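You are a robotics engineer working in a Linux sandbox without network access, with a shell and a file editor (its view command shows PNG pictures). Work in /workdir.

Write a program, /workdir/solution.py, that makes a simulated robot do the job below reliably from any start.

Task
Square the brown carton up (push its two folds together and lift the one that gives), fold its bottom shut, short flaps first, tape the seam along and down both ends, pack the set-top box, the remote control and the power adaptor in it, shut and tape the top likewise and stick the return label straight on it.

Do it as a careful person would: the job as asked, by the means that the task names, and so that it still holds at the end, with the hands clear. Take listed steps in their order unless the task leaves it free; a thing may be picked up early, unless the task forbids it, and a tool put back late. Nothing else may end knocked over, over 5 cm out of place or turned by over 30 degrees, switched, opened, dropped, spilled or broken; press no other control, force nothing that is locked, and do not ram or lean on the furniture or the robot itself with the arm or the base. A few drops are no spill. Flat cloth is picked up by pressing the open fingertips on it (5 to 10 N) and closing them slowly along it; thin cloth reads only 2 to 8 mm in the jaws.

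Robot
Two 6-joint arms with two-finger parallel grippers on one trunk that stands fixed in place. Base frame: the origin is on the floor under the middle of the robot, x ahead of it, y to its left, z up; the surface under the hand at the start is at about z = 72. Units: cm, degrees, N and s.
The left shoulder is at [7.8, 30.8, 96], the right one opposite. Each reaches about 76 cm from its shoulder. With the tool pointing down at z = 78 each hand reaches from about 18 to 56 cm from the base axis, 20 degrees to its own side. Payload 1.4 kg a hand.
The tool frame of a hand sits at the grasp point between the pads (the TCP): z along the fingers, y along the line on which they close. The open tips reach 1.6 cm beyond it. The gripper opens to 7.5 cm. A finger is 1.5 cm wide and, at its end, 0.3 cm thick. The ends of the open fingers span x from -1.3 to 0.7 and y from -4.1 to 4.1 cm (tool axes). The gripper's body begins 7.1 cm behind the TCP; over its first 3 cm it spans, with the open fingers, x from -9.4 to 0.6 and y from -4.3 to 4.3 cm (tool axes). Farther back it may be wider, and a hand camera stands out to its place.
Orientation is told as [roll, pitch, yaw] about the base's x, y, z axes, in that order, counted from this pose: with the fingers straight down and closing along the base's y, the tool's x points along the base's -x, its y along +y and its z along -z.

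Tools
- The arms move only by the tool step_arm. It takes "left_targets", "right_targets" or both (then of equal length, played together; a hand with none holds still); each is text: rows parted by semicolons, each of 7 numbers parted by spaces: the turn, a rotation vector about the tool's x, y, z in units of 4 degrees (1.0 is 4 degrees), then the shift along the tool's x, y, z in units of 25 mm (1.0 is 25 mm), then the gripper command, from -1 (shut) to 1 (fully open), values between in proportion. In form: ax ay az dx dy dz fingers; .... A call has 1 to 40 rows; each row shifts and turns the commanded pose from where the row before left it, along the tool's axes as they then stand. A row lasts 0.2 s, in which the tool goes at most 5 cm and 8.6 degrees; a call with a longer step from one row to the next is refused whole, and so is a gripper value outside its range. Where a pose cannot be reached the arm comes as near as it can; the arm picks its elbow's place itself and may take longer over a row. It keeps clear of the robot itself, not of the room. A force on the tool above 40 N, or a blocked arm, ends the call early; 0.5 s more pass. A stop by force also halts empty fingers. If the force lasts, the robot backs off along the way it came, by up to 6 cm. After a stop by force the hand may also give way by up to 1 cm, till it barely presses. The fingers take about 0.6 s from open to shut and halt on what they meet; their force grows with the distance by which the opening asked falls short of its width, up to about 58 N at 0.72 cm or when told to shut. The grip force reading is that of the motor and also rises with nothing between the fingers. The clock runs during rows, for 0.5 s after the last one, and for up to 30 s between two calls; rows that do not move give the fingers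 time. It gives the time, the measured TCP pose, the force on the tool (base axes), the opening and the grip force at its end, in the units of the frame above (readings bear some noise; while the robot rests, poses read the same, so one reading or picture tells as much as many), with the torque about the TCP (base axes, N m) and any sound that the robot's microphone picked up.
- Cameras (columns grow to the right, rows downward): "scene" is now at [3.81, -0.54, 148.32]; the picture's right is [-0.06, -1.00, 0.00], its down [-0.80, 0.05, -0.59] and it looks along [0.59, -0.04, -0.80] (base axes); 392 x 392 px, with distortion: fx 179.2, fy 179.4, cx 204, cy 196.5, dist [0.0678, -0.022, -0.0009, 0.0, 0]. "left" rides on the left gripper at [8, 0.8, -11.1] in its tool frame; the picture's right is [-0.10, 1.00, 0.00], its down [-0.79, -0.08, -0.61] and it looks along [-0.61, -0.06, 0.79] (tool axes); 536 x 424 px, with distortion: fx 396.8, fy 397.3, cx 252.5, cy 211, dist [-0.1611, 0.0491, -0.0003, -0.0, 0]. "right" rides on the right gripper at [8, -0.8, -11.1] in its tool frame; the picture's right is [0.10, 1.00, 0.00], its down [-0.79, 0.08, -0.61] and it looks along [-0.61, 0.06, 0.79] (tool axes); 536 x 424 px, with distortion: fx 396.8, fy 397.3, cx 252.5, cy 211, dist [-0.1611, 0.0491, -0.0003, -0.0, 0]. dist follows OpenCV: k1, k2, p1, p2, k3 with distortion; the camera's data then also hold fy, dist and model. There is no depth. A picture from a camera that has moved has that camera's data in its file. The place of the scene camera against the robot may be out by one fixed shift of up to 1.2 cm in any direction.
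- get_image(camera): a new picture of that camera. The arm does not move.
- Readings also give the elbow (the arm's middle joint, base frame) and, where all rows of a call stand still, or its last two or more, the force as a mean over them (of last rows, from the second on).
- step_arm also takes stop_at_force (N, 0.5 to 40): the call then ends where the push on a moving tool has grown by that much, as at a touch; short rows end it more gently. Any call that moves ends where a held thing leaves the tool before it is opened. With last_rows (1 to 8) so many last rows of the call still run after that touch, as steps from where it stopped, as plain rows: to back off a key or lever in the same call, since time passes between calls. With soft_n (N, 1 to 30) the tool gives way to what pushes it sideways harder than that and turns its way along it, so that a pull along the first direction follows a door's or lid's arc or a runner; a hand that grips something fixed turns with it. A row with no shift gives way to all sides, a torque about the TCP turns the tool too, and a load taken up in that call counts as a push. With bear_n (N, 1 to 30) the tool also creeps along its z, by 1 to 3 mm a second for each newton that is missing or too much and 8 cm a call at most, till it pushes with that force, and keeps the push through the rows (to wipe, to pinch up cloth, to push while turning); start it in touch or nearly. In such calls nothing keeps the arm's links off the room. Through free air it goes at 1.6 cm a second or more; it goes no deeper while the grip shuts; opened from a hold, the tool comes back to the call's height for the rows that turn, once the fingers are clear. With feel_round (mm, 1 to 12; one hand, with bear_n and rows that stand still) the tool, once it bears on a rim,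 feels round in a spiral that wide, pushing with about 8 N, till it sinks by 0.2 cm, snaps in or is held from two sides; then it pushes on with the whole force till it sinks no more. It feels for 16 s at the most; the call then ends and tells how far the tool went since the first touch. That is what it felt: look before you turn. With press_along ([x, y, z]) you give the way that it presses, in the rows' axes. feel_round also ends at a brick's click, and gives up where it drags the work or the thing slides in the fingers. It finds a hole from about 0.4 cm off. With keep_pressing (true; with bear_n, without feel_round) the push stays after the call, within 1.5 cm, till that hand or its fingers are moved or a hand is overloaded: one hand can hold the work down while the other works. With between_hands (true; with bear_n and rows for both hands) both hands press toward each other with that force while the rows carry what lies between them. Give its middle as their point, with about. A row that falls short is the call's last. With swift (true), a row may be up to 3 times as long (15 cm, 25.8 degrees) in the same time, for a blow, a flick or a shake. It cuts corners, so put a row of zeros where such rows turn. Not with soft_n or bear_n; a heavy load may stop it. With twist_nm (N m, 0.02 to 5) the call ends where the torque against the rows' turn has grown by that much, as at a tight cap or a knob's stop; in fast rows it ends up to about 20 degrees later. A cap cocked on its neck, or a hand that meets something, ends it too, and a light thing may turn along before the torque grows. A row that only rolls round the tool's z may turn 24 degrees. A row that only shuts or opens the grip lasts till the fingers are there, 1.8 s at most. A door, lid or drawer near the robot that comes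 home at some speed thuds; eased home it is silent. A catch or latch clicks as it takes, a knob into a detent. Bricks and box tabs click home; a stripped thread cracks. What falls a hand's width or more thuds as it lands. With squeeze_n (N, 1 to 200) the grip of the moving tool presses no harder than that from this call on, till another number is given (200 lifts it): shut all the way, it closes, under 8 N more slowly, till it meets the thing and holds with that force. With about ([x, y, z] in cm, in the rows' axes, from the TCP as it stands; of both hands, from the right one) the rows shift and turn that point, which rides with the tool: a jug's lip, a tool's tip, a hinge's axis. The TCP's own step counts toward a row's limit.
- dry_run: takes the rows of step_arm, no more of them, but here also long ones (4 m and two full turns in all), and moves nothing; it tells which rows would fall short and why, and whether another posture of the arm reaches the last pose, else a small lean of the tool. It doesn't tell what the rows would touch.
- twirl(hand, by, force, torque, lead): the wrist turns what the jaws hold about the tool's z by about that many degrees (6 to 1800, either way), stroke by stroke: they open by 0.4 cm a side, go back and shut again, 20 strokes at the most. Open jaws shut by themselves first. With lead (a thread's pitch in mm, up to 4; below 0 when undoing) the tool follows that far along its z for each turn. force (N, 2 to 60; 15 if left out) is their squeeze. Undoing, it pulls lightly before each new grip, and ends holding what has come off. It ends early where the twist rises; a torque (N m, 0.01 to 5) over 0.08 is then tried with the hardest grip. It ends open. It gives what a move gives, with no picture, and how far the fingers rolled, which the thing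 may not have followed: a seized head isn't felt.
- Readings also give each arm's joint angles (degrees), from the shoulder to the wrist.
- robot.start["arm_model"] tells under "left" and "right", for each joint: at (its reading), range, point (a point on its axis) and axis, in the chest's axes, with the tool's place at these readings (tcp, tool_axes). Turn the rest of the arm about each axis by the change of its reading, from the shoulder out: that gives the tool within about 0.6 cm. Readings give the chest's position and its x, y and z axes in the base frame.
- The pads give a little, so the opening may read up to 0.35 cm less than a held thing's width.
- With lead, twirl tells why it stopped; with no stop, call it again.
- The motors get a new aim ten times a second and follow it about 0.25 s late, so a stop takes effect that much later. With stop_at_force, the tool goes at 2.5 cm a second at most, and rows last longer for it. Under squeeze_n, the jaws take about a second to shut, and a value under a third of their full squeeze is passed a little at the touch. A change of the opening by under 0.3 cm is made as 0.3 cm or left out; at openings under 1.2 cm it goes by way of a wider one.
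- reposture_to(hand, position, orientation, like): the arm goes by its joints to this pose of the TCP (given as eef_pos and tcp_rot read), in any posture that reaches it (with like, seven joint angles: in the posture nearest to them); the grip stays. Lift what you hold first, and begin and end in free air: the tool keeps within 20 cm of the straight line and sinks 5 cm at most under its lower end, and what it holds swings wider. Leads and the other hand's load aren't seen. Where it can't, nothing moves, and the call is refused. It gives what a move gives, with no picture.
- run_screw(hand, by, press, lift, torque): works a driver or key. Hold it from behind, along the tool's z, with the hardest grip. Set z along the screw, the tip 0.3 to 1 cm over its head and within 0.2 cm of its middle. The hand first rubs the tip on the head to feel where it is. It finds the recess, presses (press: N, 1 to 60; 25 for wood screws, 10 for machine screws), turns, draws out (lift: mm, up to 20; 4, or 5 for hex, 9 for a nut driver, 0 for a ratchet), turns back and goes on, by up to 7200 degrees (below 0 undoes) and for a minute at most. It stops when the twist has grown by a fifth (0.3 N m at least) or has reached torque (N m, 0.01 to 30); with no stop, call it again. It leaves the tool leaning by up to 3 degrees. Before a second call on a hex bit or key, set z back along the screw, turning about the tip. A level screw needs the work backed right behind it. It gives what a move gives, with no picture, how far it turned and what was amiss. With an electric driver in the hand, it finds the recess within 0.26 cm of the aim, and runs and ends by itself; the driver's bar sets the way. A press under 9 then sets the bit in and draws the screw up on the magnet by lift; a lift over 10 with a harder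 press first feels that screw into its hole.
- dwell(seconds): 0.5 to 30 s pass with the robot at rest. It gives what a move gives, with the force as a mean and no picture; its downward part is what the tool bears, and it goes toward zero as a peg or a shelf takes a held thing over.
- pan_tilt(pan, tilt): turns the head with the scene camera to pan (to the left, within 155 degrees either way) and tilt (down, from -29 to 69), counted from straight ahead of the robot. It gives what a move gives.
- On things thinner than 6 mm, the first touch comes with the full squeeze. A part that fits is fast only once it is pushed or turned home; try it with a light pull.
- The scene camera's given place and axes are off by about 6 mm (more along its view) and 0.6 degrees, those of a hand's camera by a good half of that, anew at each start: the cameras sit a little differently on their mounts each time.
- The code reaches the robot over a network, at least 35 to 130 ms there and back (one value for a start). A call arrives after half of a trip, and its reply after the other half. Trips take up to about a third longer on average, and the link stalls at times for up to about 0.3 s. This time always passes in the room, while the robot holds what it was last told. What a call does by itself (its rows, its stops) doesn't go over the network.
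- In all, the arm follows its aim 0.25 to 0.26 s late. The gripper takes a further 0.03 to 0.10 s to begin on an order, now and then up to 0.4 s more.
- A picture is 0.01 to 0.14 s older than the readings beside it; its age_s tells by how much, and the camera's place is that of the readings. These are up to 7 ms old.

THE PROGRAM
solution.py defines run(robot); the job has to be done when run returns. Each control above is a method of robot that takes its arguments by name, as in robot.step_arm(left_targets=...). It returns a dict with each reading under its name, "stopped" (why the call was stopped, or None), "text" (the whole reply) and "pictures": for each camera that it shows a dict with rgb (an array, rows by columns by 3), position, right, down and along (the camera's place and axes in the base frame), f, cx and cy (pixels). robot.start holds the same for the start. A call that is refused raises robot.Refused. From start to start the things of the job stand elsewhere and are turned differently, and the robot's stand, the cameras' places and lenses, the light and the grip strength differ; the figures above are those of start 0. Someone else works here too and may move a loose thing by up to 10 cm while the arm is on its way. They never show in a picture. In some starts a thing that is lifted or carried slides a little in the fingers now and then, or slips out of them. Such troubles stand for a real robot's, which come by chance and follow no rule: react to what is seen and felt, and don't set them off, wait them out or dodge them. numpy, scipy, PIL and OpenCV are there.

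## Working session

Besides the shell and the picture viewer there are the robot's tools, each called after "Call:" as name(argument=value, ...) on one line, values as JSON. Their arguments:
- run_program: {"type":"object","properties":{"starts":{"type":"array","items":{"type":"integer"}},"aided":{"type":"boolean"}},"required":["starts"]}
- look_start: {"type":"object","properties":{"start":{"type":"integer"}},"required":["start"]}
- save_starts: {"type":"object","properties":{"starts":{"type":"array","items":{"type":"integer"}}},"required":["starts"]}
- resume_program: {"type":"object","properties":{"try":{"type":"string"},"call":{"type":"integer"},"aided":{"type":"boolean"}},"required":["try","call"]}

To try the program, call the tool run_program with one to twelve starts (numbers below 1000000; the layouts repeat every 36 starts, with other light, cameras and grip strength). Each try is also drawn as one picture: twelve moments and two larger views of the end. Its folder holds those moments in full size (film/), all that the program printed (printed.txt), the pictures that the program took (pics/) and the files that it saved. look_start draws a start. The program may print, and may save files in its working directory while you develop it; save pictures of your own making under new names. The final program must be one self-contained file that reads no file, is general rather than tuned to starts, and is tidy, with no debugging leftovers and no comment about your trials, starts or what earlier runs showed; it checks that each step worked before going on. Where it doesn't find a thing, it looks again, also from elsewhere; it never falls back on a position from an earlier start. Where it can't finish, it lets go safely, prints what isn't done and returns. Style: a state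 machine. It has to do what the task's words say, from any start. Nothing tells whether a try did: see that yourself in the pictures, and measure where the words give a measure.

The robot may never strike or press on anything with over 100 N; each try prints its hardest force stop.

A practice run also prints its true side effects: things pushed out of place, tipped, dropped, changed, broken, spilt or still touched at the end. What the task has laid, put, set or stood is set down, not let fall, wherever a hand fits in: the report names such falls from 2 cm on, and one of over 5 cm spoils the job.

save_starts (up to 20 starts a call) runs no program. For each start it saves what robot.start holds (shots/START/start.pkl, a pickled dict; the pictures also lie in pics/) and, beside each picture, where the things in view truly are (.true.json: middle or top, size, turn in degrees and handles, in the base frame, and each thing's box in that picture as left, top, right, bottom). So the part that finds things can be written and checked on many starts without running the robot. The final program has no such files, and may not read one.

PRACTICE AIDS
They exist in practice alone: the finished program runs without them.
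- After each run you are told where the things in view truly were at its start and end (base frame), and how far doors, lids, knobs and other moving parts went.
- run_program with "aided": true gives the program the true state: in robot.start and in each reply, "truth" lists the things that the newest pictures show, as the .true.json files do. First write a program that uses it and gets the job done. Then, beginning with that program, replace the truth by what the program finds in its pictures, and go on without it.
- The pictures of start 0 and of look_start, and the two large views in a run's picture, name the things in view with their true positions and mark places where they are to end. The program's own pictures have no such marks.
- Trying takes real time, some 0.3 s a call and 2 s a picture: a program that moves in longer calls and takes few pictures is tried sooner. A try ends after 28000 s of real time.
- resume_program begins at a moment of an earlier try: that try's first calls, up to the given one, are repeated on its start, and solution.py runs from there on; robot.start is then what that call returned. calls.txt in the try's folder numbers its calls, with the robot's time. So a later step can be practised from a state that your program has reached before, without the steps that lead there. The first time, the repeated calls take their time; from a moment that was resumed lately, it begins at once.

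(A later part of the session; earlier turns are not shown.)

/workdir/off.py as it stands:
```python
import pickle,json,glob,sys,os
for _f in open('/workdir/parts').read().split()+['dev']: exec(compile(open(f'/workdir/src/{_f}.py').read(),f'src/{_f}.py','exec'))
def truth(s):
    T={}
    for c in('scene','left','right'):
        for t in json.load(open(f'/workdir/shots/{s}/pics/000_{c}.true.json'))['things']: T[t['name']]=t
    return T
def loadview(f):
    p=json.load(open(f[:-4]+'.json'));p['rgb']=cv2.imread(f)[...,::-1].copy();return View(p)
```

```bash
cd /workdir && cat src/arms.py src/body.py src/core.py
```

```text
# ---------------------------------------------------------------- moving the arms

STIFFNESS = vec(78, 78, 78, 10, 10, 10)
FRICTION_LAG = vec(0.25, 0.7, 0.5, 0.45, 0.45, 0.4)
SAFE_LOW, SAFE_HIGH = LIMITS[:, 0] + vec(1, 1, 16, 0.7, 3, 1), LIMITS[:, 1] - vec(1, 1, 1, 0.7, 3, 1)
WIDEST = 7.5


class Load:
    """What a hand holds, in its tool frame: outline, weight and centre of mass."""

    def __init__(self, balls=NOTHING, weight=0.0, middle=TIP):
        self.balls, self.weight, self.middle = balls, weight, middle


def bend(hand, q, aim, load):
    """How far the joints' command has to lie beyond their angles for an aim's push and a load."""
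    torque = np.cross(aim.R @ aim.at, aim.push) + np.cross(aim.R @ load.middle, load.weight * Z)
    wrench = 0.01 * np.r_[np.degrees(aim.push + load.weight * Z), torque]
    return np.degrees(jacobian(hand, q).T @ wrench / STIFFNESS)


def commanded_angles(hand, aim, load=Load()):
    q = solve_arm(hand, aim.p, aim.R)[0]
    return q + bend(hand, q, aim, load)


class Arms:
    """Moves the soft arms: makes up for the joints' offsets and friction, and bends the command for a wanted push."""

    def __init__(self, robot):
        self.robot, self.reply, self.heard = robot, robot.start, ""
        self.offset = {hand: np.zeros(6) for hand in SIDE}
        self.trim = {hand: np.zeros(6) for hand in SIDE}
        self.load = {hand: Load() for hand in SIDE}
        self.gap = {hand: min(WIDEST, self.opening(hand)) for hand in SIDE}
        self.sent, self.aim, self.lead, self.last_q = {}, {}, {}, {}
        for hand in SIDE:
            self.resync(hand)

    def reading(self, hand):
        R = Rotation.from_euler("xyz", self.reply[hand + "_tcp_rot"], degrees=True).as_matrix() @ DOWN
        return vec(*self.reply[hand + "_eef_pos"]), R

    def angles(self, hand):
        return solve_arm(hand, *self.reading(hand))[0] + self.offset[hand]

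    def now(self, hand):
        return Aim(*arm_pose(hand, self.angles(hand)), self.opening(hand), at=self.aim[hand].at if hand in self.aim else TIP)

    def opening(self, hand):
        return float(self.reply[hand + "_opening"])

    def lag(self, hand):
        """How far a pushing hand has stayed short of its aim."""
        return float((self.aim[hand].point - self.now(hand).point) @ unit(self.aim[hand].push))

    def balls(self, hand):
        return arm_balls(hand, self.now(hand), self.load[hand].balls)

    def resync(self, hand):
        """Takes up the measured pose as the one to go on from."""
        self.sent[hand], self.aim[hand] = self.reading(hand), self.now(hand).but(gap=self.gap[hand])
        self.last_q[hand], self.lead[hand] = self.angles(hand), np.zeros(6)

    def command(self, hand, aim):
        q = np.clip(solve_arm(hand, aim.p, aim.R)[0], SAFE_LOW - 3, SAFE_HIGH + 3)
        self.lead[hand] = np.clip(self.lead[hand] + 2.0 * (q - self.last_q[hand]), -FRICTION_LAG, FRICTION_LAG)
        self.last_q[hand] = q
        q = q + bend(hand, q, aim, self.load[hand]) - self.offset[hand] + self.lead[hand] + self.trim[hand]
        return arm_pose(hand, np.clip(q, SAFE_LOW, SAFE_HIGH))

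    def rows(self, steps):
        """For equally long lists of aims the rows to send, each with the pose that it commands."""
        rows, poses = {hand: [] for hand in steps}, {hand: [self.sent[hand]] for hand in steps}
        for aims in zip(*steps.values()):
            legs = {hand: (*poses[hand][-1], *self.command(hand, aim)) for hand, aim in zip(steps, aims)}
            parts = max(math.ceil(max(norm(p - p0) / 4.8, norm(rotvec(R0.T @ R)) / 8.3, 0.1)) for p0, R0, p, R in legs.values())
            for (hand, (p0, R0, p, R)), aim in zip(legs.items(), aims):
                self.gap[hand] = self.gap[hand] if aim.gap is None else aim.gap
                self.aim[hand], spin = aim.but(gap=self.gap[hand]), rotvec(R0.T @ R) / parts
                for k in range(1, parts + 1):
                    shift = poses[hand][-1][1].T @ (p - p0) / parts
                    rows[hand].append(" ".join("%.5f" % v for v in (*spin / 4, *shift / 2.5, 2 * self.gap[hand] / WIDEST - 1)))
                    poses[hand].append((p0 + (p - p0) * k / parts, R0 @ from_rotvec(spin * k)))
        return {hand: list(zip(rows[hand], poses[hand][1:])) for hand in steps}

    def play(self, steps, slack=3.0):
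        """Runs equally long lists of aims; False if the robot stopped early or ended far short of them.

        After a stop the robot goes on from the measured poses of both hands, after a shortfall from that of the one."""
        rows = self.rows(steps)
        for first in range(0, len(next(iter(rows.values()))), 40):
            part = {hand: rows[hand][first:first + 40] for hand in steps}
            self.reply = self.robot.step_arm(**{hand + "_targets": "; ".join(row for row, _ in part[hand]) for hand in steps})
            self.sent.update({hand: part[hand][-1][1] for hand in steps})
            self.heard += "".join(line for line in self.reply["text"].splitlines() if "heard" in line)
            short = [hand for hand in SIDE if self.reply["stopped"] or f"{hand} hand out of reach" in self.reply["text"]]
            for hand in short:
                self.resync(hand)
            if short:
                if self.reply["stopped"] or any(norm(self.now(hand).p - aims[-1].p) > slack for hand, aims in steps.items()):
                    return False
                return slack <= 1 or self.play({hand: aims[-1:] for hand, aims in steps.items()}, 1.0)
        return True

    def move(self, ways, speed=3.0, spin=7.0, hold=0):
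        """Straight moves through one or more aims for each hand; speed and spin are those of one row."""
        ways = {hand: way if isinstance(way, list) else [way] for hand, way in ways.items()}
        steps, before = {hand: [] for hand in ways}, dict(self.aim)
        for aims in zip(*ways.values()):
            count = max(math.ceil(max(norm(aim.p - before[hand].p) / speed, norm(rotvec(before[hand].R.T @ aim.R)) / spin,
                                      norm(aim.push - before[hand].push) / 3.0, 0.1)) for hand, aim in zip(ways, aims))
            for hand, aim in zip(ways, aims):
                steps[hand] += [before[hand].towards(aim, k / count) for k in range(1, count + 1)]
                before[hand] = aim
        return self.play({hand: s + s[-1:] * hold for hand, s in steps.items()})

    def swing_steps(self, hand, way, goal, speed=4.0):
        """The aims of a move by the joints, with a short halt at each corner."""
        steps, q0 = [], self.last_q[hand]
        for q1 in way:
            poses = [arm_pose(hand, q0 + (q1 - q0) * k / 8) for k in range(9)]
            count = math.ceil(8 / speed * max(max(norm(p1 - p0), norm(rotvec(R0.T @ R1)) / 1.9, 0.01)
                                              for (p0, R0), (p1, R1) in zip(poses, poses[1:])))
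            steps += [Aim(*arm_pose(hand, q0 + (q1 - q0) * min(k / count, 1))) for k in range(1, count + 2)]
            q0 = q1
        return steps[:-1] + [goal]

    def settle(self, *hands, tolerance=0.2, tries=3):
        """Corrects what is left between the aims and the measured poses, in free air."""
        for _ in range(tries):
            off = [hand for hand in hands if norm(self.now(hand).point - self.aim[hand].point) > tolerance]
            if not off:
                return
            for hand in off:
                error = np.clip(self.last_q[hand] - self.angles(hand), -3, 3)
                wanted = np.where(np.abs(error) > 0.12, np.sign(error) * FRICTION_LAG, self.lead[hand])
                turned = np.abs(wanted - self.lead[hand]) > FRICTION_LAG
                self.trim[hand] = np.clip(self.trim[hand] + np.where(turned, 0.6, 0.9) * error, -4, 4)
                self.lead[hand] = np.where(turned, 0.6 * wanted, self.lead[hand])
            self.play({hand: [self.aim[hand]] for hand in off})

    def grip(self, hand, gap):
        return self.play({hand: [self.aim[hand].but(gap=gap)] * 4})

    def dwell(self, seconds):
        self.reply = self.robot.dwell(seconds=seconds)

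    def travel(self, goals, blocks):
        """Swings the hands to their aims, round the blocks and round each other."""
        stands = {hand: self.balls(hand) for hand in SIDE}
        steps = {}
        for hand, goal in goals.items():
            held, other = self.load[hand].balls, stands[OTHER[hand]]
            start = self.aim[hand].but(gap=self.opening(hand))
            way = find_way(hand, start, goal.but(gap=start.gap), lambda aim: room(hand, aim, blocks, held=held, other=other, ease=1.5))
            steps[hand] = self.swing_steps(hand, way, goal)
            stands[hand] = arm_balls(hand, goal, held)
        longest = max(map(len, steps.values()))
        together = {hand: s + s[-1:] * (longest - len(s)) for hand, s in steps.items()}
        if len(steps) == 2 and all(apart(*(arm_balls(hand, together[hand][k], self.load[hand].balls) for hand in SIDE)) > 5
                                   for k in range(0, longest, 2)):
            arrived = self.play(together)
        else:
            arrived = all(self.play({hand: s}) for hand, s in steps.items())
        if not arrived:
            raise Trouble("an arm was stopped on its way")


# ---------------------------------------------------------------- room for the arms

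def finger_balls():
    depth = np.arange(0, 7.4, 1.2)
    back, thick = np.interp(depth, (0, 5.5, 7.3), (-1.2, -4.5, -9)), np.interp(depth, (0, 2, 7), (0.3, 0.7, 3))
    return np.array([(x, y, 1.6 - d, 0) for d, b, t in zip(depth, back, thick)
                     for x in np.linspace(b, 0.7, round((0.7 - b) / 2) + 1) for y in (0, t)])


FINGER = finger_balls()
PALM = Block.between((-9.4, -5, -10), (0.6, 5, -7.1)).balls(3.0)
HAND_BODY = np.r_[PALM, Block.between((6.7, -2, -12.6), (9.5, 2, -9.8)).balls(3.0),
                  np.linspace((-4.4, 0, -13, 3.8), (-4.4, 0, -17, 3.8), 2), np.linspace((0, 0, -16, 0.5), (6, 0, -12.5, 0.5), 4)]
LINK_RADIUS = 4.2
LINK_SHARES = np.r_[np.linspace(*np.eye(5)[:2], 5)[2:], np.linspace(*np.eye(5)[2:4], 6), np.eye(5)[4:]]
LEVERS = np.radians((55, 55, 42, 24, 20, 12))
STAND = Block.between((-30, -50, 0), (16.5, 50, 85.5))
TRUNK = [Block((0, y, 96), (27, 17, 30)) for y in (-30, 30)] + [Block((0, 0, 120), (12, 14, 80))]
TABLE_TOP = Block.between((-200, -200, 0), (200, 200, TABLE))
NOTHING = np.zeros((0, 4))


@functools.lru_cache(64)
def hand_outline(gap, skip):
    finger = FINGER[FINGER[:, 2] <= 1.6 - skip] + (0, gap / 2, 0, 0)
    return np.concatenate([finger, finger * (1, -1, 1, 1), HAND_BODY])


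def hand_balls(aim, skip=0.0, held=NOTHING):
    """Outline of a hand and of what it holds, without the last centimetres of its fingers."""
    return placed(np.concatenate([hand_outline(round(aim.gap or 0.0, 1), skip), held]), aim.p, aim.R)


def link_balls(hand, q):
    return np.column_stack([LINK_SHARES @ arm_joints(hand, q), np.full(len(LINK_SHARES), LINK_RADIUS)])


def arm_balls(hand, aim, held=NOTHING):
    return np.concatenate([hand_balls(aim, held=held), link_balls(hand, solve_arm(hand, aim.p, aim.R)[0])])


def room(hand, aim, blocks, touched=(), held=NOTHING, other=None, ease=5.0):
    """What a pose has to spare: from the joints' limits (ease degrees count as a centimetre), from things,
    from the other arm and, beyond the fingertips, from what they touch."""
    q, reach = solve_arm(hand, aim.p, aim.R)
    spare = min(reach / ease - 0.4, 2.5)
    if spare < -0.4:
        return spare - 3
    own, links = hand_balls(aim, held=held), link_balls(hand, q)
    whole = np.concatenate([own, links])
    spare = min(spare, clearance(own, TRUNK), clearance(whole, [STAND, *blocks]) - 0.3)
    if spare > -1 and len(touched):
        balls = np.concatenate([hand_balls(aim, 2.0), links])
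        scale = 8 / np.minimum(np.abs((balls[:, :3] - aim.tip) @ aim.R[:, 2]) + (balls[:, 3] > 0) * 8 + 0.1, 8)
        spare = min(spare, (gaps(balls, touched) * scale).min())
    if spare > -1 and other is not None:
        spare = min(spare, apart(whole, other) - 1.5)
    return float(spare)


def postures(hand, point, tilts=range(0, 76, 8), rolls=(0, 45, -45, 90, -90)):
    """Tool frames for a hand at a point: every lean of the fingers, with a few rolls about them."""
    back = unit(level(shoulder(hand) - point))
    upright = axes(-Z, back)
    for tilt in tilts:
        for way in np.arange(0, 360, max(12, 500 / (tilt + 1))):
            leaning = turn(turn(Z, way) @ np.cross(Z, back), tilt) @ upright
            for roll in rolls:
                yield leaning @ turn(Z, roll)


def rest_aim(hand):
    """Beside the table, out of the head camera's sight."""
    return Aim(*arm_pose(hand, vec(-48, 8, 98, 72, 90, 0)))


def find_way(hand, start, goal, spare, wanted=1.8):
    """Joint angles to swing through from one aim to another, with the wanted room if it can be had; spare(aim) tells the room at a pose."""
    ends = [solve_arm(hand, aim.p, aim.R)[0] for aim in (start, goal)]
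    tight = [spare(start), spare(goal)]

    def free(q):
        aim = Aim(*arm_pose(hand, q), start.gap)
        need = min(wanted, *(s - 0.3 + 0.06 * np.abs(q - end) @ LEVERS for s, end in zip(tight, ends)))
        return spare(aim) >= need

    def passable(a, b):
        count = math.ceil(np.abs(a - b) @ LEVERS / 3.5) + 1
        return all(free(a + (b - a) * k / count) for k in sorted(range(1, count), key=lambda k: -(k & -k)))

    if passable(*ends):
        return ends[1:]
    rest = rest_aim(hand)
    seeds = ends + [solve_arm(hand, rest.p, rest.R)[0]]
    for aim in (start, goal):
        ways = [away * way for away in (5, 11) for way in (Z, -aim.R[:, 2], unit(Z - aim.R[:, 2]))] + [20 * Z, 28 * Z]
        seeds += [solve_arm(hand, aim.p + way, aim.R)[0] for way in ways]
    for q, lift in itertools.product(ends, (5, 30)):
        seeds += [vec(q[0], lift, 85 - lift, 70, *q[4:]), vec(q[0], lift, 85 - lift, 70, 90, q[5] / 2)]
    nodes, known, rng = ends + [q for q in seeds[2:] if free(q)], {}, np.random.default_rng(0)
    for spread in (8, 14, 24, 36):
        guesses = rng.dirichlet(np.full(len(seeds), 0.15), 45) @ seeds + rng.normal(0, spread, (45, 6)) - (0, spread, 0, 0, 0, 0)
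        nodes += [q for q in guesses if free(q)]
        cost = cdist(nodes * LEVERS, nodes * LEVERS) + 6
        for (i, j), good in known.items():
            cost[i, j] = cost[j, i] = cost[i, j] * good
        for _ in range(70):
            before, path = dijkstra(cost, indices=0, return_predecessors=True)[1], [1]
            while path[0] > 0:
                path.insert(0, before[path[0]])
            if path[0] < 0:
                break
            for i, j in zip(path, path[1:]):
                if (i, j) not in known:
                    known[i, j] = passable(nodes[i], nodes[j])
                if not known[i, j]:
                    cost[i, j] = cost[j, i] = 0
                    break
            else:
                return [nodes[i] for i in path[1:]]
    if wanted < 0.5:
        raise Trouble(f"no free way for the {hand} arm")
    return find_way(hand, start, goal, spare, wanted - 0.7)


def arm_parts(hand, aim):
    """The fingers, the palm, the rest of the hand and the links, each a group of balls with a convex outline."""
    balls, n = hand_balls(aim), len(FINGER)
    links = np.r_[[(*shoulder(hand), 5.0)], link_balls(hand, solve_arm(hand, aim.p, aim.R)[0])]
    return np.split(balls, (n, 2 * n, 2 * n + len(PALM))) + [links[k:k + 2] for k in range(len(links) - 1)]
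"""Erects, fills, tapes and labels a carton with two soft arms. Units: cm, degrees, N."""
import collections
import copy
import functools
import itertools
import math

import cv2
import numpy as np
from scipy.optimize import least_squares
from scipy.sparse.csgraph import dijkstra
from scipy.spatial.distance import cdist
from scipy.spatial.transform import Rotation

# ---------------------------------------------------------------- geometry

X, Y, Z = np.eye(3)
DOWN = np.diag([-1.0, 1.0, -1.0])
TABLE = 72.0


class Trouble(Exception):
    """A step did not come out as it should."""


def vec(*values):
    return np.array(values, float)


def norm(v):
    return math.sqrt(np.dot(v, v))


def unit(v):
    return np.asarray(v, float) / (norm(v) + 1e-12)


def level(v, z=0.0):
    return vec(v[0], v[1], z)


def wrap(angle, period=360.0):
    return (angle + period / 2) % period - period / 2


def heading(angle):
    return vec(math.cos(math.radians(angle)), math.sin(math.radians(angle)), 0)


def bearing(v):
    return math.degrees(math.atan2(v[1], v[0]))


def from_rotvec(v):
    return cv2.Rodrigues(np.radians(v))[0]


def rotvec(R):
    return np.degrees(Rotation.from_matrix(R).as_rotvec())


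def turn(axis, angle):
    return from_rotvec(unit(axis) * angle)


def axes(z, x):
    """Tool frame with the fingers along z and the camera's side towards x."""
    z = unit(z)
    x = unit(np.asarray(x, float) - np.dot(x, z) * z)
    return np.column_stack([x, np.cross(z, x), z])


def leaning(out, angle, side=X, side_angle=0.0):
    """The way of fingers that point down, with the wrist leant towards out and towards side."""
    return unit(-Z - math.tan(math.radians(angle)) * out - math.tan(math.radians(side_angle)) * side)


def best_of(options, scores, enough=np.inf):
    """The option whose worst score is highest, and that score; scores(option) yields them one by one."""
    best, top = None, -np.inf
    for option in options:
        worst = np.inf
        for score in scores(option):
            worst = min(worst, score)
            if worst <= top:
                break
        if worst > top:
            best, top = option, worst
            if top >= enough:
                break
    return best, top


class Block:
    """A box in the room: its middle, axes and size."""

    CORNERS = np.array(list(itertools.product((-0.5, 0.5), repeat=3)))
    FACES = [(0, 1, 3, 2), (4, 5, 7, 6), (0, 1, 5, 4), (2, 3, 7, 6), (0, 2, 6, 4), (1, 3, 7, 5)]

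    def __init__(self, centre, size, R=np.eye(3)):
        self.centre, self.size, self.R = np.asarray(centre, float), np.asarray(size, float), R
        self.planes = np.column_stack([R.T, -R.T @ self.centre])

    @classmethod
    def between(cls, low, high):
        return cls(np.add(low, high) / 2, np.subtract(high, low))

    @property
    def yaw(self):
        return bearing(self.R[:, 0])

    def placed(self, origin, R):
        return Block(origin + R @ self.centre, self.size, R @ self.R)

    def faces(self):
        return (self.centre + (self.CORNERS * self.size) @ self.R.T)[self.FACES, :]

    def balls(self, step=2.0):
        """Points on the faces, as balls of no radius."""
        grid = np.array(list(itertools.product(*[np.linspace(-0.5, 0.5, max(2, round(s / step) + 1)) for s in self.size])))
        points = self.centre + (grid[np.abs(grid).max(1) > 0.499] * self.size) @ self.R.T
        return np.c_[points, np.zeros(len(points))]


def gaps(balls, blocks):
    """How far each ball (x, y, z, radius) lies outside each block."""
    x, y, z = (np.abs(np.array([block.planes for block in blocks]) @ np.vstack([balls[:, :3].T, np.ones(len(balls))]))
               - np.array([block.size for block in blocks])[..., None] / 2).transpose(1, 0, 2)
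    inside = np.maximum(np.maximum(x, y), z)
    return np.where(inside < 0, inside, np.sqrt(np.maximum(x, 0) ** 2 + np.maximum(y, 0) ** 2 + np.maximum(z, 0) ** 2)) - balls[:, 3]


def placed(balls, origin, R):
    moved = balls.copy()
    moved[:, :3] = origin + balls[:, :3] @ R.T
    return moved


def clearance(balls, blocks):
    return float(gaps(balls, blocks).min()) if len(blocks) else 99.0


def apart(a, b):
    return float((cdist(a[:, :3], b[:, :3]) - a[:, 3:] - b[:, 3]).min())


# ---------------------------------------------------------------- the arms' build

SIDE = {"left": 1.0, "right": -1.0}
OTHER = {"left": "right", "right": "left"}
LIMITS = np.array([[-148, 173], [-88, 118], [2, 175], [-88, 88], [2, 178], [-118, 118]], float)
SHOULDER = vec(6, -30, 96)
MIRROR = np.diag([1.0, -1.0, 1.0])
TOOL_ZERO = np.array([[1.0, 0, 0], [0, 0, 1], [0, -1, 0]])
UPPER_ARM, FOREARM, WRIST = 26.4, math.hypot(6.0, 24.5), 7.4
FOREARM_BEND = math.degrees(math.atan2(6.0, 24.5))
TIP = vec(-0.3, 0, 1.6)


def shoulder(hand):
    return SHOULDER * (1, -SIDE[hand], 1)


def solve_arm(hand, p, R):
    """The six joint angles of a pose and their least margin to a limit in degrees (below 0: out of reach)."""
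    if hand == "left":
        p, R = MIRROR @ p, MIRROR @ R @ MIRROR
    w = p - 16.63 * R[:, 2] - 4.4 * R[:, 0] - SHOULDER
    swing = math.atan2(w[1], w[0])
    c, s = math.cos(swing), math.sin(swing)
    M = np.array([[c, s, 0], [-s, c, 0], [0, 0, 1]]) @ R @ TOOL_ZERO.T
    pitch = math.atan2(M[0, 1], M[2, 1])
    r, h = math.hypot(w[0], w[1]) - 2.0 - WRIST * math.sin(pitch), w[2] - WRIST * math.cos(pitch)
    d = math.hypot(r, h)
    bend = math.acos(max(-1.0, min(1.0, (d * d - UPPER_ARM ** 2 - FOREARM ** 2) / (2 * UPPER_ARM * FOREARM))))
    lift = math.degrees(math.atan2(r, h) - math.atan2(FOREARM * math.sin(bend), UPPER_ARM + FOREARM * math.cos(bend)))
    elbow = math.degrees(bend) + FOREARM_BEND
    q = vec(math.degrees(swing), lift, elbow, wrap(math.degrees(pitch) - lift - elbow),
            math.degrees(math.acos(max(-1.0, min(1.0, M[1, 1])))), math.degrees(math.atan2(M[1, 0], -M[1, 2])))
    return q, float(min((q - LIMITS[:, 0]).min(), (LIMITS[:, 1] - q).min(), 6.0 * (UPPER_ARM + FOREARM - d)))


def arm_joints(hand, q):
    """Where the shoulder, the elbow, its outer corner and the two wrist joints lie."""
    swing, a, b, c = np.radians((q[0], q[1], q[1] + q[2], q[1] + q[2] + q[3]))
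    r, h = np.cumsum([(2.0, 0.0), (UPPER_ARM * math.sin(a), UPPER_ARM * math.cos(a)), (-6 * math.cos(b), 6 * math.sin(b)),
                      (24.5 * math.sin(b), 24.5 * math.cos(b)), (WRIST * math.sin(c), WRIST * math.cos(c))], 0).T
    return shoulder(hand) + np.column_stack([r * math.cos(swing), -SIDE[hand] * r * math.sin(swing), h])


def arm_pose(hand, q):
    """Pose of the TCP at these joint angles."""
    R = turn(Z, q[0]) @ turn(Y, q[1] + q[2] + q[3]) @ turn(X, q[4]) @ turn(Y, q[5]) @ TOOL_ZERO
    if hand == "left":
        R = MIRROR @ R @ MIRROR
    return arm_joints(hand, q)[-1] + 16.63 * R[:, 2] + 4.4 * R[:, 0], R


def jacobian(hand, q):
    """Shift (cm) and turn (degrees) of the TCP for each degree of each joint."""
    p, R = arm_pose(hand, q)
    moved = [arm_pose(hand, q + 0.01 * e) for e in np.eye(6)]
    return np.array([np.r_[p2 - p, rotvec(R2 @ R.T)] for p2, R2 in moved]).T / 0.01


class Aim:
    """A pose for the TCP, the opening of the jaws, and the push to give at a point of the tool."""

    def __init__(self, p, R, gap=None, push=(0, 0, 0), at=TIP):
        self.p, self.R, self.gap = np.asarray(p, float), R, gap
        self.push, self.at = np.asarray(push, float), np.asarray(at, float)

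    @property
    def tip(self):
        return self.p + self.R @ TIP

    @property
    def point(self):
        return self.p + self.R @ self.at

    def but(self, shift=(0, 0, 0), gap=None, push=None):
        return Aim(self.p + shift, self.R, self.gap if gap is None else gap, self.push if push is None else push, self.at)

    def slack(self, shift=(0, 0, 0), gap=None):
        return self.but(shift, gap, (0, 0, 0))

    def towards(self, other, share):
        R = self.R @ from_rotvec(share * rotvec(self.R.T @ other.R))
        p = (1 - share) * (self.p + self.R @ other.at) + share * other.point - R @ other.at
        return Aim(p, R, other.gap, (1 - share) * self.push + share * other.push, other.at)


def tip_at(point, R, gap=0.0, push=(0, 0, 0)):
    return Aim(np.asarray(point, float) - R @ TIP, R, gap, push)


def margin(hand, aim):
    return solve_arm(hand, aim.p, aim.R)[1]
```

```bash
cd /workdir && cat src/dev.py; ls ex; cat ex/roll.py; cat t_steady.py; cat fake.py | head -80
```

```text
import pickle, base64, time, io, zlib
np.set_printoptions(precision=2, suppress=True, linewidth=200)
def f1(v): return ' '.join('%.1f' % x for x in np.ravel(v))
def to_rpy(R): return Rotation.from_matrix(R @ DOWN).as_euler("xyz", degrees=True)
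def frame(T):
    g = lambda n: T.get('brown carton ' + n if n else 'brown carton')
    u = next(vec(*g(n)['axis']) * s for n, s in (('back bottom flap', 1), ('front bottom flap', -1), ('back top flap', -1), ('front top flap', 1)) if g(n))
    v = next(-vec(*g(n)['axis']) for n in ('left wall', 'back wall', 'right wall') if g(n))
    u = unit(u); v = unit(v - (v @ u) * u); w = np.cross(u, v)
    cs = [vec(*g(n)['centre']) + o for n, o in (('left wall', 11.15 * u), ('right wall', -11.15 * u)) if g(n)] or [vec(*g(n)['centre']) + o for n, o in (('back wall', -7.7 * w), ('', 7.7 * w)) if g(n)]
    return np.mean(cs, 0), u, v, w
class Spy:
    def __init__(s, robot, n=0): s.shots = []; s._r, s.n, s.start, s.T, s.log, s.Refused = robot, n, robot.start, {}, [], robot.Refused
    def __getattr__(s, k):
        f = getattr(s._r, k)
        def g(*a, **kw):
            s.n += 1; r = f(*a, **kw)
            if k == 'get_image': s.shots = getattr(s, 'shots', []) + [(kw['camera'], {t['name']: t for t in r.get('truth') or []})]
            if r.get('truth'): s.T = {t['name']: t for t in r['truth']}; s.log.append((s.n, s.T))
            if r.get('stopped'): print('STOP', s.n, r['stopped'].replace('the force on the tool passed its limit','force')[11:].split(' (the read')[0].split(';')[0])
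            for l in r.get('text', '').split('\n'):
                if 'out of reach' in l:
                    if s.n > s.__dict__.get('short', -9) + 3: print('#%d' % s.n, l[:5], l.split(': ', 2)[-1][:42], end='; ')
                    s.short = s.n
                elif 'heard' in l and set(l[7:].split(', ')) != {'rip'}: print('#%d' % s.n, l[7:50], end='; ')
            s.last = r
            return r
        return g
class Plain(pickle.Pickler):
    def reducer_override(s, o):
        if isinstance(o, Spy): return str, ('ROBOT',)
        if type(o).__module__ == Aim.__module__ and not isinstance(o, type) and hasattr(o, '__dict__') and not callable(o): return dict, ({'__cls': type(o).__name__, '__d': o.__dict__},)
        return NotImplemented
def revive(o, robot, seen=None):
    seen = {} if seen is None else seen
    if isinstance(o, str) and o == 'ROBOT': return robot
    if isinstance(o, dict):
        if '__cls' in o:
            if id(o) not in seen:
                seen[id(o)] = x = object.__new__(globals()[o['__cls']]); x.__dict__.update(revive(o['__d'], robot, seen))
                if isinstance(x, Block): x.__init__(x.centre, x.size, x.R)
            return seen[id(o)]
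        return {k: revive(v, robot, seen) for k, v in o.items()}
    if isinstance(o, (list, tuple)): return type(o)(revive(v, robot, seen) for v in o)
    return o
RESUME = []; AWAY = True; SPOTS = []
QUIET = ('stow_gun', 'fetch_gun', 'peel', 'stick', 'return_gun'); STOP_AT = None; MOST_TROUBLES = 0; TRACE = SLOW = SHOW = ()
class Dev(Job):
    def let_go(s):
        s.troubles = getattr(s, 'troubles', 0) + 1
        if s.troubles > MOST_TROUBLES: s.say('gave up'); s.gave_up = True; return
        super().let_go()
    def views(s, *hands):
        vs = super().views(*hands)
        for k, v in enumerate(vs): v.shot = len(s.arms.robot.shots) - len(vs) + k
        return vs
    def best_fit(s, guesses, views, within):
        r = super().best_fit(guesses, views, within)
        if all(hasattr(v, 'shot') for v in views):
            T = {}
            for v in views: T.update(s.arms.robot.shots[v.shot][1])
            rec = dict(n=s.arms.robot.n, state=s.name, guesses=guesses, within=within, found=r[0], quality=r[1], T=T, gauge=s.gauge, table=s.table,
                       views=[(v.shot, v.at, v.R, np.packbits(v.open), s.eyes.colour[s.arms.robot.shots[v.shot][0]]) for v in views])
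            b = io.BytesIO(); Plain(b).dump(rec); SPOTS.append(zlib.compress(b.getvalue()))
        return r
    def undone(s): return super().undone()[:1]
    def finish(s):
        pickle.dump((len(getattr(s.arms.robot, 'shots', [])), SPOTS), open('spots.pkl', 'wb'))
        if AWAY:
            try: s.arms.robot.pan_tilt(pan=150, tilt=-20)
            except Exception: pass
    def say(s, *a, **k): print(*a, flush=True, **k)
    def true_carton(s):
        T = s.arms.robot.T
        try: c, u, v, w = frame(T)
        except Exception: return '?'
        g = lambda n: T.get('brown carton ' + n, {}).get('now')
        sk = g('left wall') or g('right wall') or 180 - (g('back wall') or 180)
        if isinstance(s.carton, FlatCarton):
            if 'brown carton inside' not in T: return 'flat? w%.0f' % sk
            t = T['brown carton inside']; return 'flat e[%s %.1f] w%.0f' % (f1((s.carton.at - vec(*t['top']) - 4.2 * heading(t['yaw'] + 90) - 7.5 * heading(t['yaw']) - s.gauge)[:2]), s.carton.yaw - t['yaw'], sk)
        end = 'bottom' if s.carton.tumbles < 2 else 'top'
        fl = ','.join('-' if g(f'{n} {end} flap') is None else '%.0f' % g(f'{n} {end} flap') for n in ('left', 'right', 'front', 'back'))
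        return 'T%d @%.0f,%.0f,%.0f e[%s %.1f] w%.0f/%.0f f%s' % (s.carton.tumbles, *s.carton.at[:2], s.carton.yaw, f1(s.carton.centre - c - s.gauge), wrap(s.carton.yaw - bearing(u), 180), sk, 90 + s.carton.skew, fl)
    def fold(s, flaps, way):
        lag = s.arms.lag; seen = []
        s.arms.lag = lambda h: (seen.append(lag(h)), seen[-1])[1]
        try: r = super().fold(flaps, way)
        finally: del s.arms.lag
        s.say('lag%.1f>%d' % (max(seen), r), end=' '); return r
    def go(s, ways, **o):
        try: super().go(ways, **o)
        finally:
            if s.name in TRACE:
                last = {h: w[-1] if isinstance(w, list) else w for h, w in ways.items()}
                s.say(s.arms.robot.n, ' | '.join('%s z%.1f d[%s] P[%s] F[%s] r%.0f' % (h[0], s.arms.now(h).tip[2], f1(s.arms.now(h).p + s.arms.now(h).R @ a.at - a.point), ' '.join('%.0f' % x for x in a.push), ' '.join('%.0f' % x for x in s.arms.reply[h + '_force']), norm(rotvec(s.arms.now(h).R @ a.R.T))) for h, a in last.items()))
            if s.name in SHOW: s.arms.robot.get_image(camera='scene'); s.say('   ', s.tilt())
    def through(s, stops, **o):
        if s.name in SLOW:
            for x in stops: s.go(x, **{k: v for k, v in o.items() if k != 'hold'}); s.arms.robot.get_image(camera='scene'); s.say('   ', s.tilt())
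        else: super().through(stops, **o)
    def tilt(s):
        try: c, u, v, w = frame(s.arms.robot.T); return 'c[%s] v[%s] %s' % (f1(c + s.gauge), f1(v), s.true_carton().split(' w')[1])
        except Exception: return '?'
    def onlabel(s):
        T = s.arms.robot.T; L = T.get('return label')
        try: c, u, v, w = frame(T); u = u * np.sign(u @ s.carton.along)
        except Exception: return '?'
        return L and 'L[%s] y%.0f t%s' % (f1(np.array([u, np.cross(u, Z), Z]) @ (vec(*L['centre']) - c)), wrap(L['yaw'] - 90 - bearing(u), 180), L.get('tilt'))
    def inbox(s):
        T = s.arms.robot.T; c = s.carton
        return ' '.join('%s[%s %.0f]' % (t.name[:3], f1(np.array([c.along, c.away, Z]) @ (vec(*T[t.name]['centre']) + s.gauge - level(c.at, TABLE))), wrap(T[t.name]['yaw'] - c.yaw, 180)) for t in s.items if t.name in T and t.floor > TABLE)
    def step(s, state):
        s.name = name = state.__name__; n = s.arms.robot.n
        b = io.BytesIO(); Plain(b).dump((s, name)); open('mark_%d.pkl' % n, 'wb').write(zlib.compress(b.getvalue()))
        s.count[name] = s.count.get(name, 0) + 1
        if getattr(s, 'gave_up', 0) or any(x in (name, (name, s.count[name])) for x in (STOP_AT if isinstance(STOP_AT, list) else [STOP_AT])): return None
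        try: return super().step(state)
        except Exception as e:
            import traceback; s.say('CRASH', repr(e)[:200], [(f.name, f.line[:50]) for f in traceback.extract_tb(e.__traceback__)[-3:]])
        finally:
            if name == 'survey' and 'brown carton inside' in s.arms.robot.T:
                t = s.arms.robot.T['brown carton inside']; s.gauge = level(s.carton.at - vec(*t['top']) - 4.2 * heading(t['yaw'] + 90) - 7.5 * heading(t['yaw'])); s.say('gauge', f1(s.gauge[:2]))
            elif s.arms.robot.T and name == 'pack': s.say('%d pack:' % n, s.true_carton(), s.inbox())
            elif s.arms.robot.T and name == 'press': s.say('%d press:' % n, s.onlabel())
            elif s.arms.robot.T and name in QUIET: s.say('%d %s;' % (n, name), end=' ')
            elif s.arms.robot.T: s.say('%d %s:' % (n, name), s.true_carton())
            else: s.say('%d %s' % (n, name), end='; ')
def run(robot):
    spy = Spy(robot)
    for t, n, blob in RESUME:
        if abs(robot.start['t'] - t) < 0.3 or len(RESUME) == 1:
            spy.n = n; job, name = revive(pickle.loads(zlib.decompress(base64.b64decode(blob))), spy); job.arms.reply = robot.start; job.count = {}; job.troubles = 0; job.visits = collections.Counter()
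            job.run(getattr(job, name)); return job.finish()
    job = Dev(spy); job.gauge = np.zeros(3); job.count = {}
    job.run(job.survey); job.finish()
c1.py
d1.py
e1.py
e2.py
e3.py
e4.py
e5.py
e6.py
e7.py
e8.py
e9.py
g1.py
g2.py
g3.py
inspect.py
k1.py
k2.py
l1.py
label_trace.py
lib.py
refuse.py
roll.py
sq.py
straddle.py
t1.py
t2.py
t3.py
t4.py
t5.py
tape2.py
tape_trace.py
tumble_trace.py
_play = Arms.play
def play(a, steps, *x, **k):
    r = _play(a, steps, *x, **k)
    j = JOB[0] if JOB else None
    if j and j.name == 'tape' and 'right' in j.held and norm(a.aim['right'].at - TIP) > 5:
        c = j.carton; M = np.array([c.along, c.away, Z]); h = a.now('right'); w = steps.get('right', [h])[-1]
        if 'right' in steps and (h.point - c.centre) @ c.along > FROM:
            e = M @ rotvec(h.R @ w.R.T); d = M @ (w.point - h.point)
            print('%.1f %.1f %.1f d%.1f l%.0f L%s' % (*(M @ (h.point - c.centre))[[0, 2, 1]], d[0], math.degrees(math.asin(-(h.R @ Gun.TAPING.T)[:, 0] @ c.along)), ('%.0f' % norm(vec(*a.reply['left_force'])))), end='|')
            if 'reach' in a.reply['text'] and not hasattr(j, 'shot'): j.shot = [a.robot.get_image(camera=x) for x in ('scene', 'left', 'right')]
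        elif 'left' in steps and len(steps['left']) > 1 and (norm(a.aim['left'].push) > 5 or not r):
            L = a.now('left'); print('\nL[%s] z[%s] x[%s] q%s' % (f1(M @ (L.tip - c.rim)), f1(M @ L.R[:, 2]), f1(M @ L.R[:, 0]), np.round(a.reply['left_joint angles'])), 'F', f1(M @ vec(*a.reply['left_force'])), end=' ')
            if not r: j.shot = [a.robot.get_image(camera=x) for x in ('scene', 'left', 'right')]
    return r
Arms.play = play
JOB = []; FROM = -30
_step = Dev.step
def step(s, st): JOB[:] = [s]; return _step(s, st)
Dev.step = step
from fake import *
import sys
for m in sys.argv[1:]:
    d, n = m.split(':')
    job = loadmark(d, int(n))
    for dx, dy, yaw in ((0,0,0),(1.5,0,3),(0,-2,0),(2,-2,3)):
        c = job.carton.but(at=job.carton.at+vec(dx,dy,0), yaw=job.carton.yaw+yaw); M = np.array([c.along, c.away, Z])
        a, b, sp = job.plan_taping(c)
        print(m, c.at[:2].round(1), '%.0f %.2f' % (c.yaw, sp), 'z', (M @ b[:,2]).round(2), 'x', (M @ b[:,0]).round(2), [int(solve_arm('left', x.p, x.R)[0][2]) for x in (steady_aim(c, b, 0), steady_aim(c, b, 5))])
from off import *
class Fake:
    """ideal arms; pictures replayed from a run folder"""
    class Refused(Exception): pass
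    def __init__(s, start, folder=None):
        s.start = pickle.load(open(f'/workdir/shots/{start}/start.pkl', 'rb')); s.r = dict(s.start); s.r['stopped'] = None; s.r['text'] = ''; s.t = 0
        s.pics = sorted(glob.glob(f'{folder}/pics/*.png'))[3:] if folder else []
        s.pose = {h: (vec(*s.r[h + '_eef_pos']), Rotation.from_euler('xyz', s.r[h + '_tcp_rot'], degrees=True).as_matrix() @ DOWN) for h in SIDE}; s.width = {h: 0 for h in SIDE}
    def step_arm(s, left_targets=None, right_targets=None, **k):
        for h, t in (('left', left_targets), ('right', right_targets)):
            if not t: continue
            p, R = s.pose[h]
            for row in t.split(';'):
                v = vec(*map(float, row.split())); p = p + R @ v[3:6] * 2.5; R = R @ from_rotvec(v[:3] * 4)
            s.pose[h] = p, R; s.r[h + '_eef_pos'] = list(p); s.r[h + '_tcp_rot'] = list(to_rpy(R)); s.r[h + '_opening'] = max(s.width[h], (v[6] + 1) * 3.75)
        s.t += 0.5 + 0.2 * len((left_targets or right_targets).split(';')); s.r['t'] = s.t
        return dict(s.r)
    def pan_tilt(s, **k): return dict(s.r)
    def dwell(s, seconds): s.t += seconds; return dict(s.r)
    def get_image(s, camera):
        f = s.pics.pop(0); assert camera in f, (camera, f)
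        p = json.load(open(f[:-4] + '.json')); p['rgb'] = cv2.imread(f)[..., ::-1].copy()
        return dict(s.r, pictures={camera: p})
def drawn(v, faces, scale=1.0, pts=None, flip=False):
    im = cv2.resize(np.clip(v.rgb[..., ::-1] * 150 * (.5 + .5 * v.open[..., None]), 0, 255).astype(np.uint8), None, fx=scale, fy=scale, interpolation=cv2.INTER_CUBIC if scale > 1 else cv2.INTER_AREA)
    for q in v.project(faces): cv2.polylines(im, [np.round(((np.clip(q, -2000, 2000) + .5) * scale - .5) * 16).astype(np.int32)], True, (0, 255, 255), 1, cv2.LINE_AA, 4)
    return im[::-1, ::-1].copy() if flip else im
def sheetpng(ims, cols, out='/workdir/v/a.png'):
    H = max(i.shape[0] for i in ims); W = max(i.shape[1] for i in ims); ims = [cv2.copyMakeBorder(i, 0, H - i.shape[0], 0, W - i.shape[1], 0) for i in ims]
    while len(ims) % cols: ims.append(ims[0] * 0)
    cv2.imwrite(out, np.vstack([np.hstack(ims[i:i + cols]) for i in range(0, len(ims), cols)]))
def world(s, C=None):
    d = pickle.load(open('/workdir/layouts.pkl', 'rb'))[s]; b = (C or Planner)(Fake(s)); tb = b.table = object.__new__(Table)
    tb.front, tb.left = d['front'], d['left']; tb.back, tb.right = tb.front + 68, tb.left - 87
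    tb.leaflet = Block.between((0, d['ly'] - 46, 0), (24, d['ly'], 32)).placed(vec(d['lx'], 0, TABLE), turn(Y, 28))
    b.carton = FlatCarton(*d['flat']); b.gun = Gun(*d['blue tape gun']); b.feeder = Feeder(d['return label'][0], d['return label'][1] + 90)
    b.items = [C(*d[C.name]) for C in (SetTopBox, Remote, Adaptor)]
    for t in b.things(): t.known = True
    return b
def loadmark(run, n):
    f = glob.glob(f'/workdir/runs/{run}/mark_{n}.pkl')[0]
    return revive(pickle.loads(zlib.decompress(open(f, 'rb').read())), Fake(0))[0]
def runview(job, f, rest=True):
    """a picture of a run as the program saw it (arms at rest masked)"""
    cam = f.split('_')[-1][:-4]; v = loadview(f); E = job.eyes
    v.at, v.R = E.place(cam, E.told(cam, v), E.fix[cam], job.arms.offset.get(cam))
    if cam == 'scene' and rest: v = v.without(sum((arm_parts(h, rest_aim(h)) for h in SIDE), []), .9)
    v.balance(E.colour[cam]); return v
def closeviews(job, fs, gap=0.0):
    """pictures taken together, the arms masked where their own cameras say they are"""
    E=job.eyes; cams=[f.split('_')[-1][:-4] for f in fs]; vs=[loadview(f) for f in fs]; aims={h:rest_aim(h) for h in SIDE}
    for c,v in zip(cams,vs):
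        if c!='scene': aims[c]=Aim(*arm_pose(c,E.told(c,v)+job.arms.offset[c]),gap)
    out=[]
    for c,v in zip(cams,vs):
        v.at,v.R=E.place(c,E.told(c,v),E.fix[c],job.arms.offset.get(c))
        for h in SIDE:
            parts=arm_parts(h,aims[h]); v=v.without(parts[:3],.35) if h==c else v.without(parts,.9)
        v.balance(E.colour[c]); out.append(v)
    return out
```

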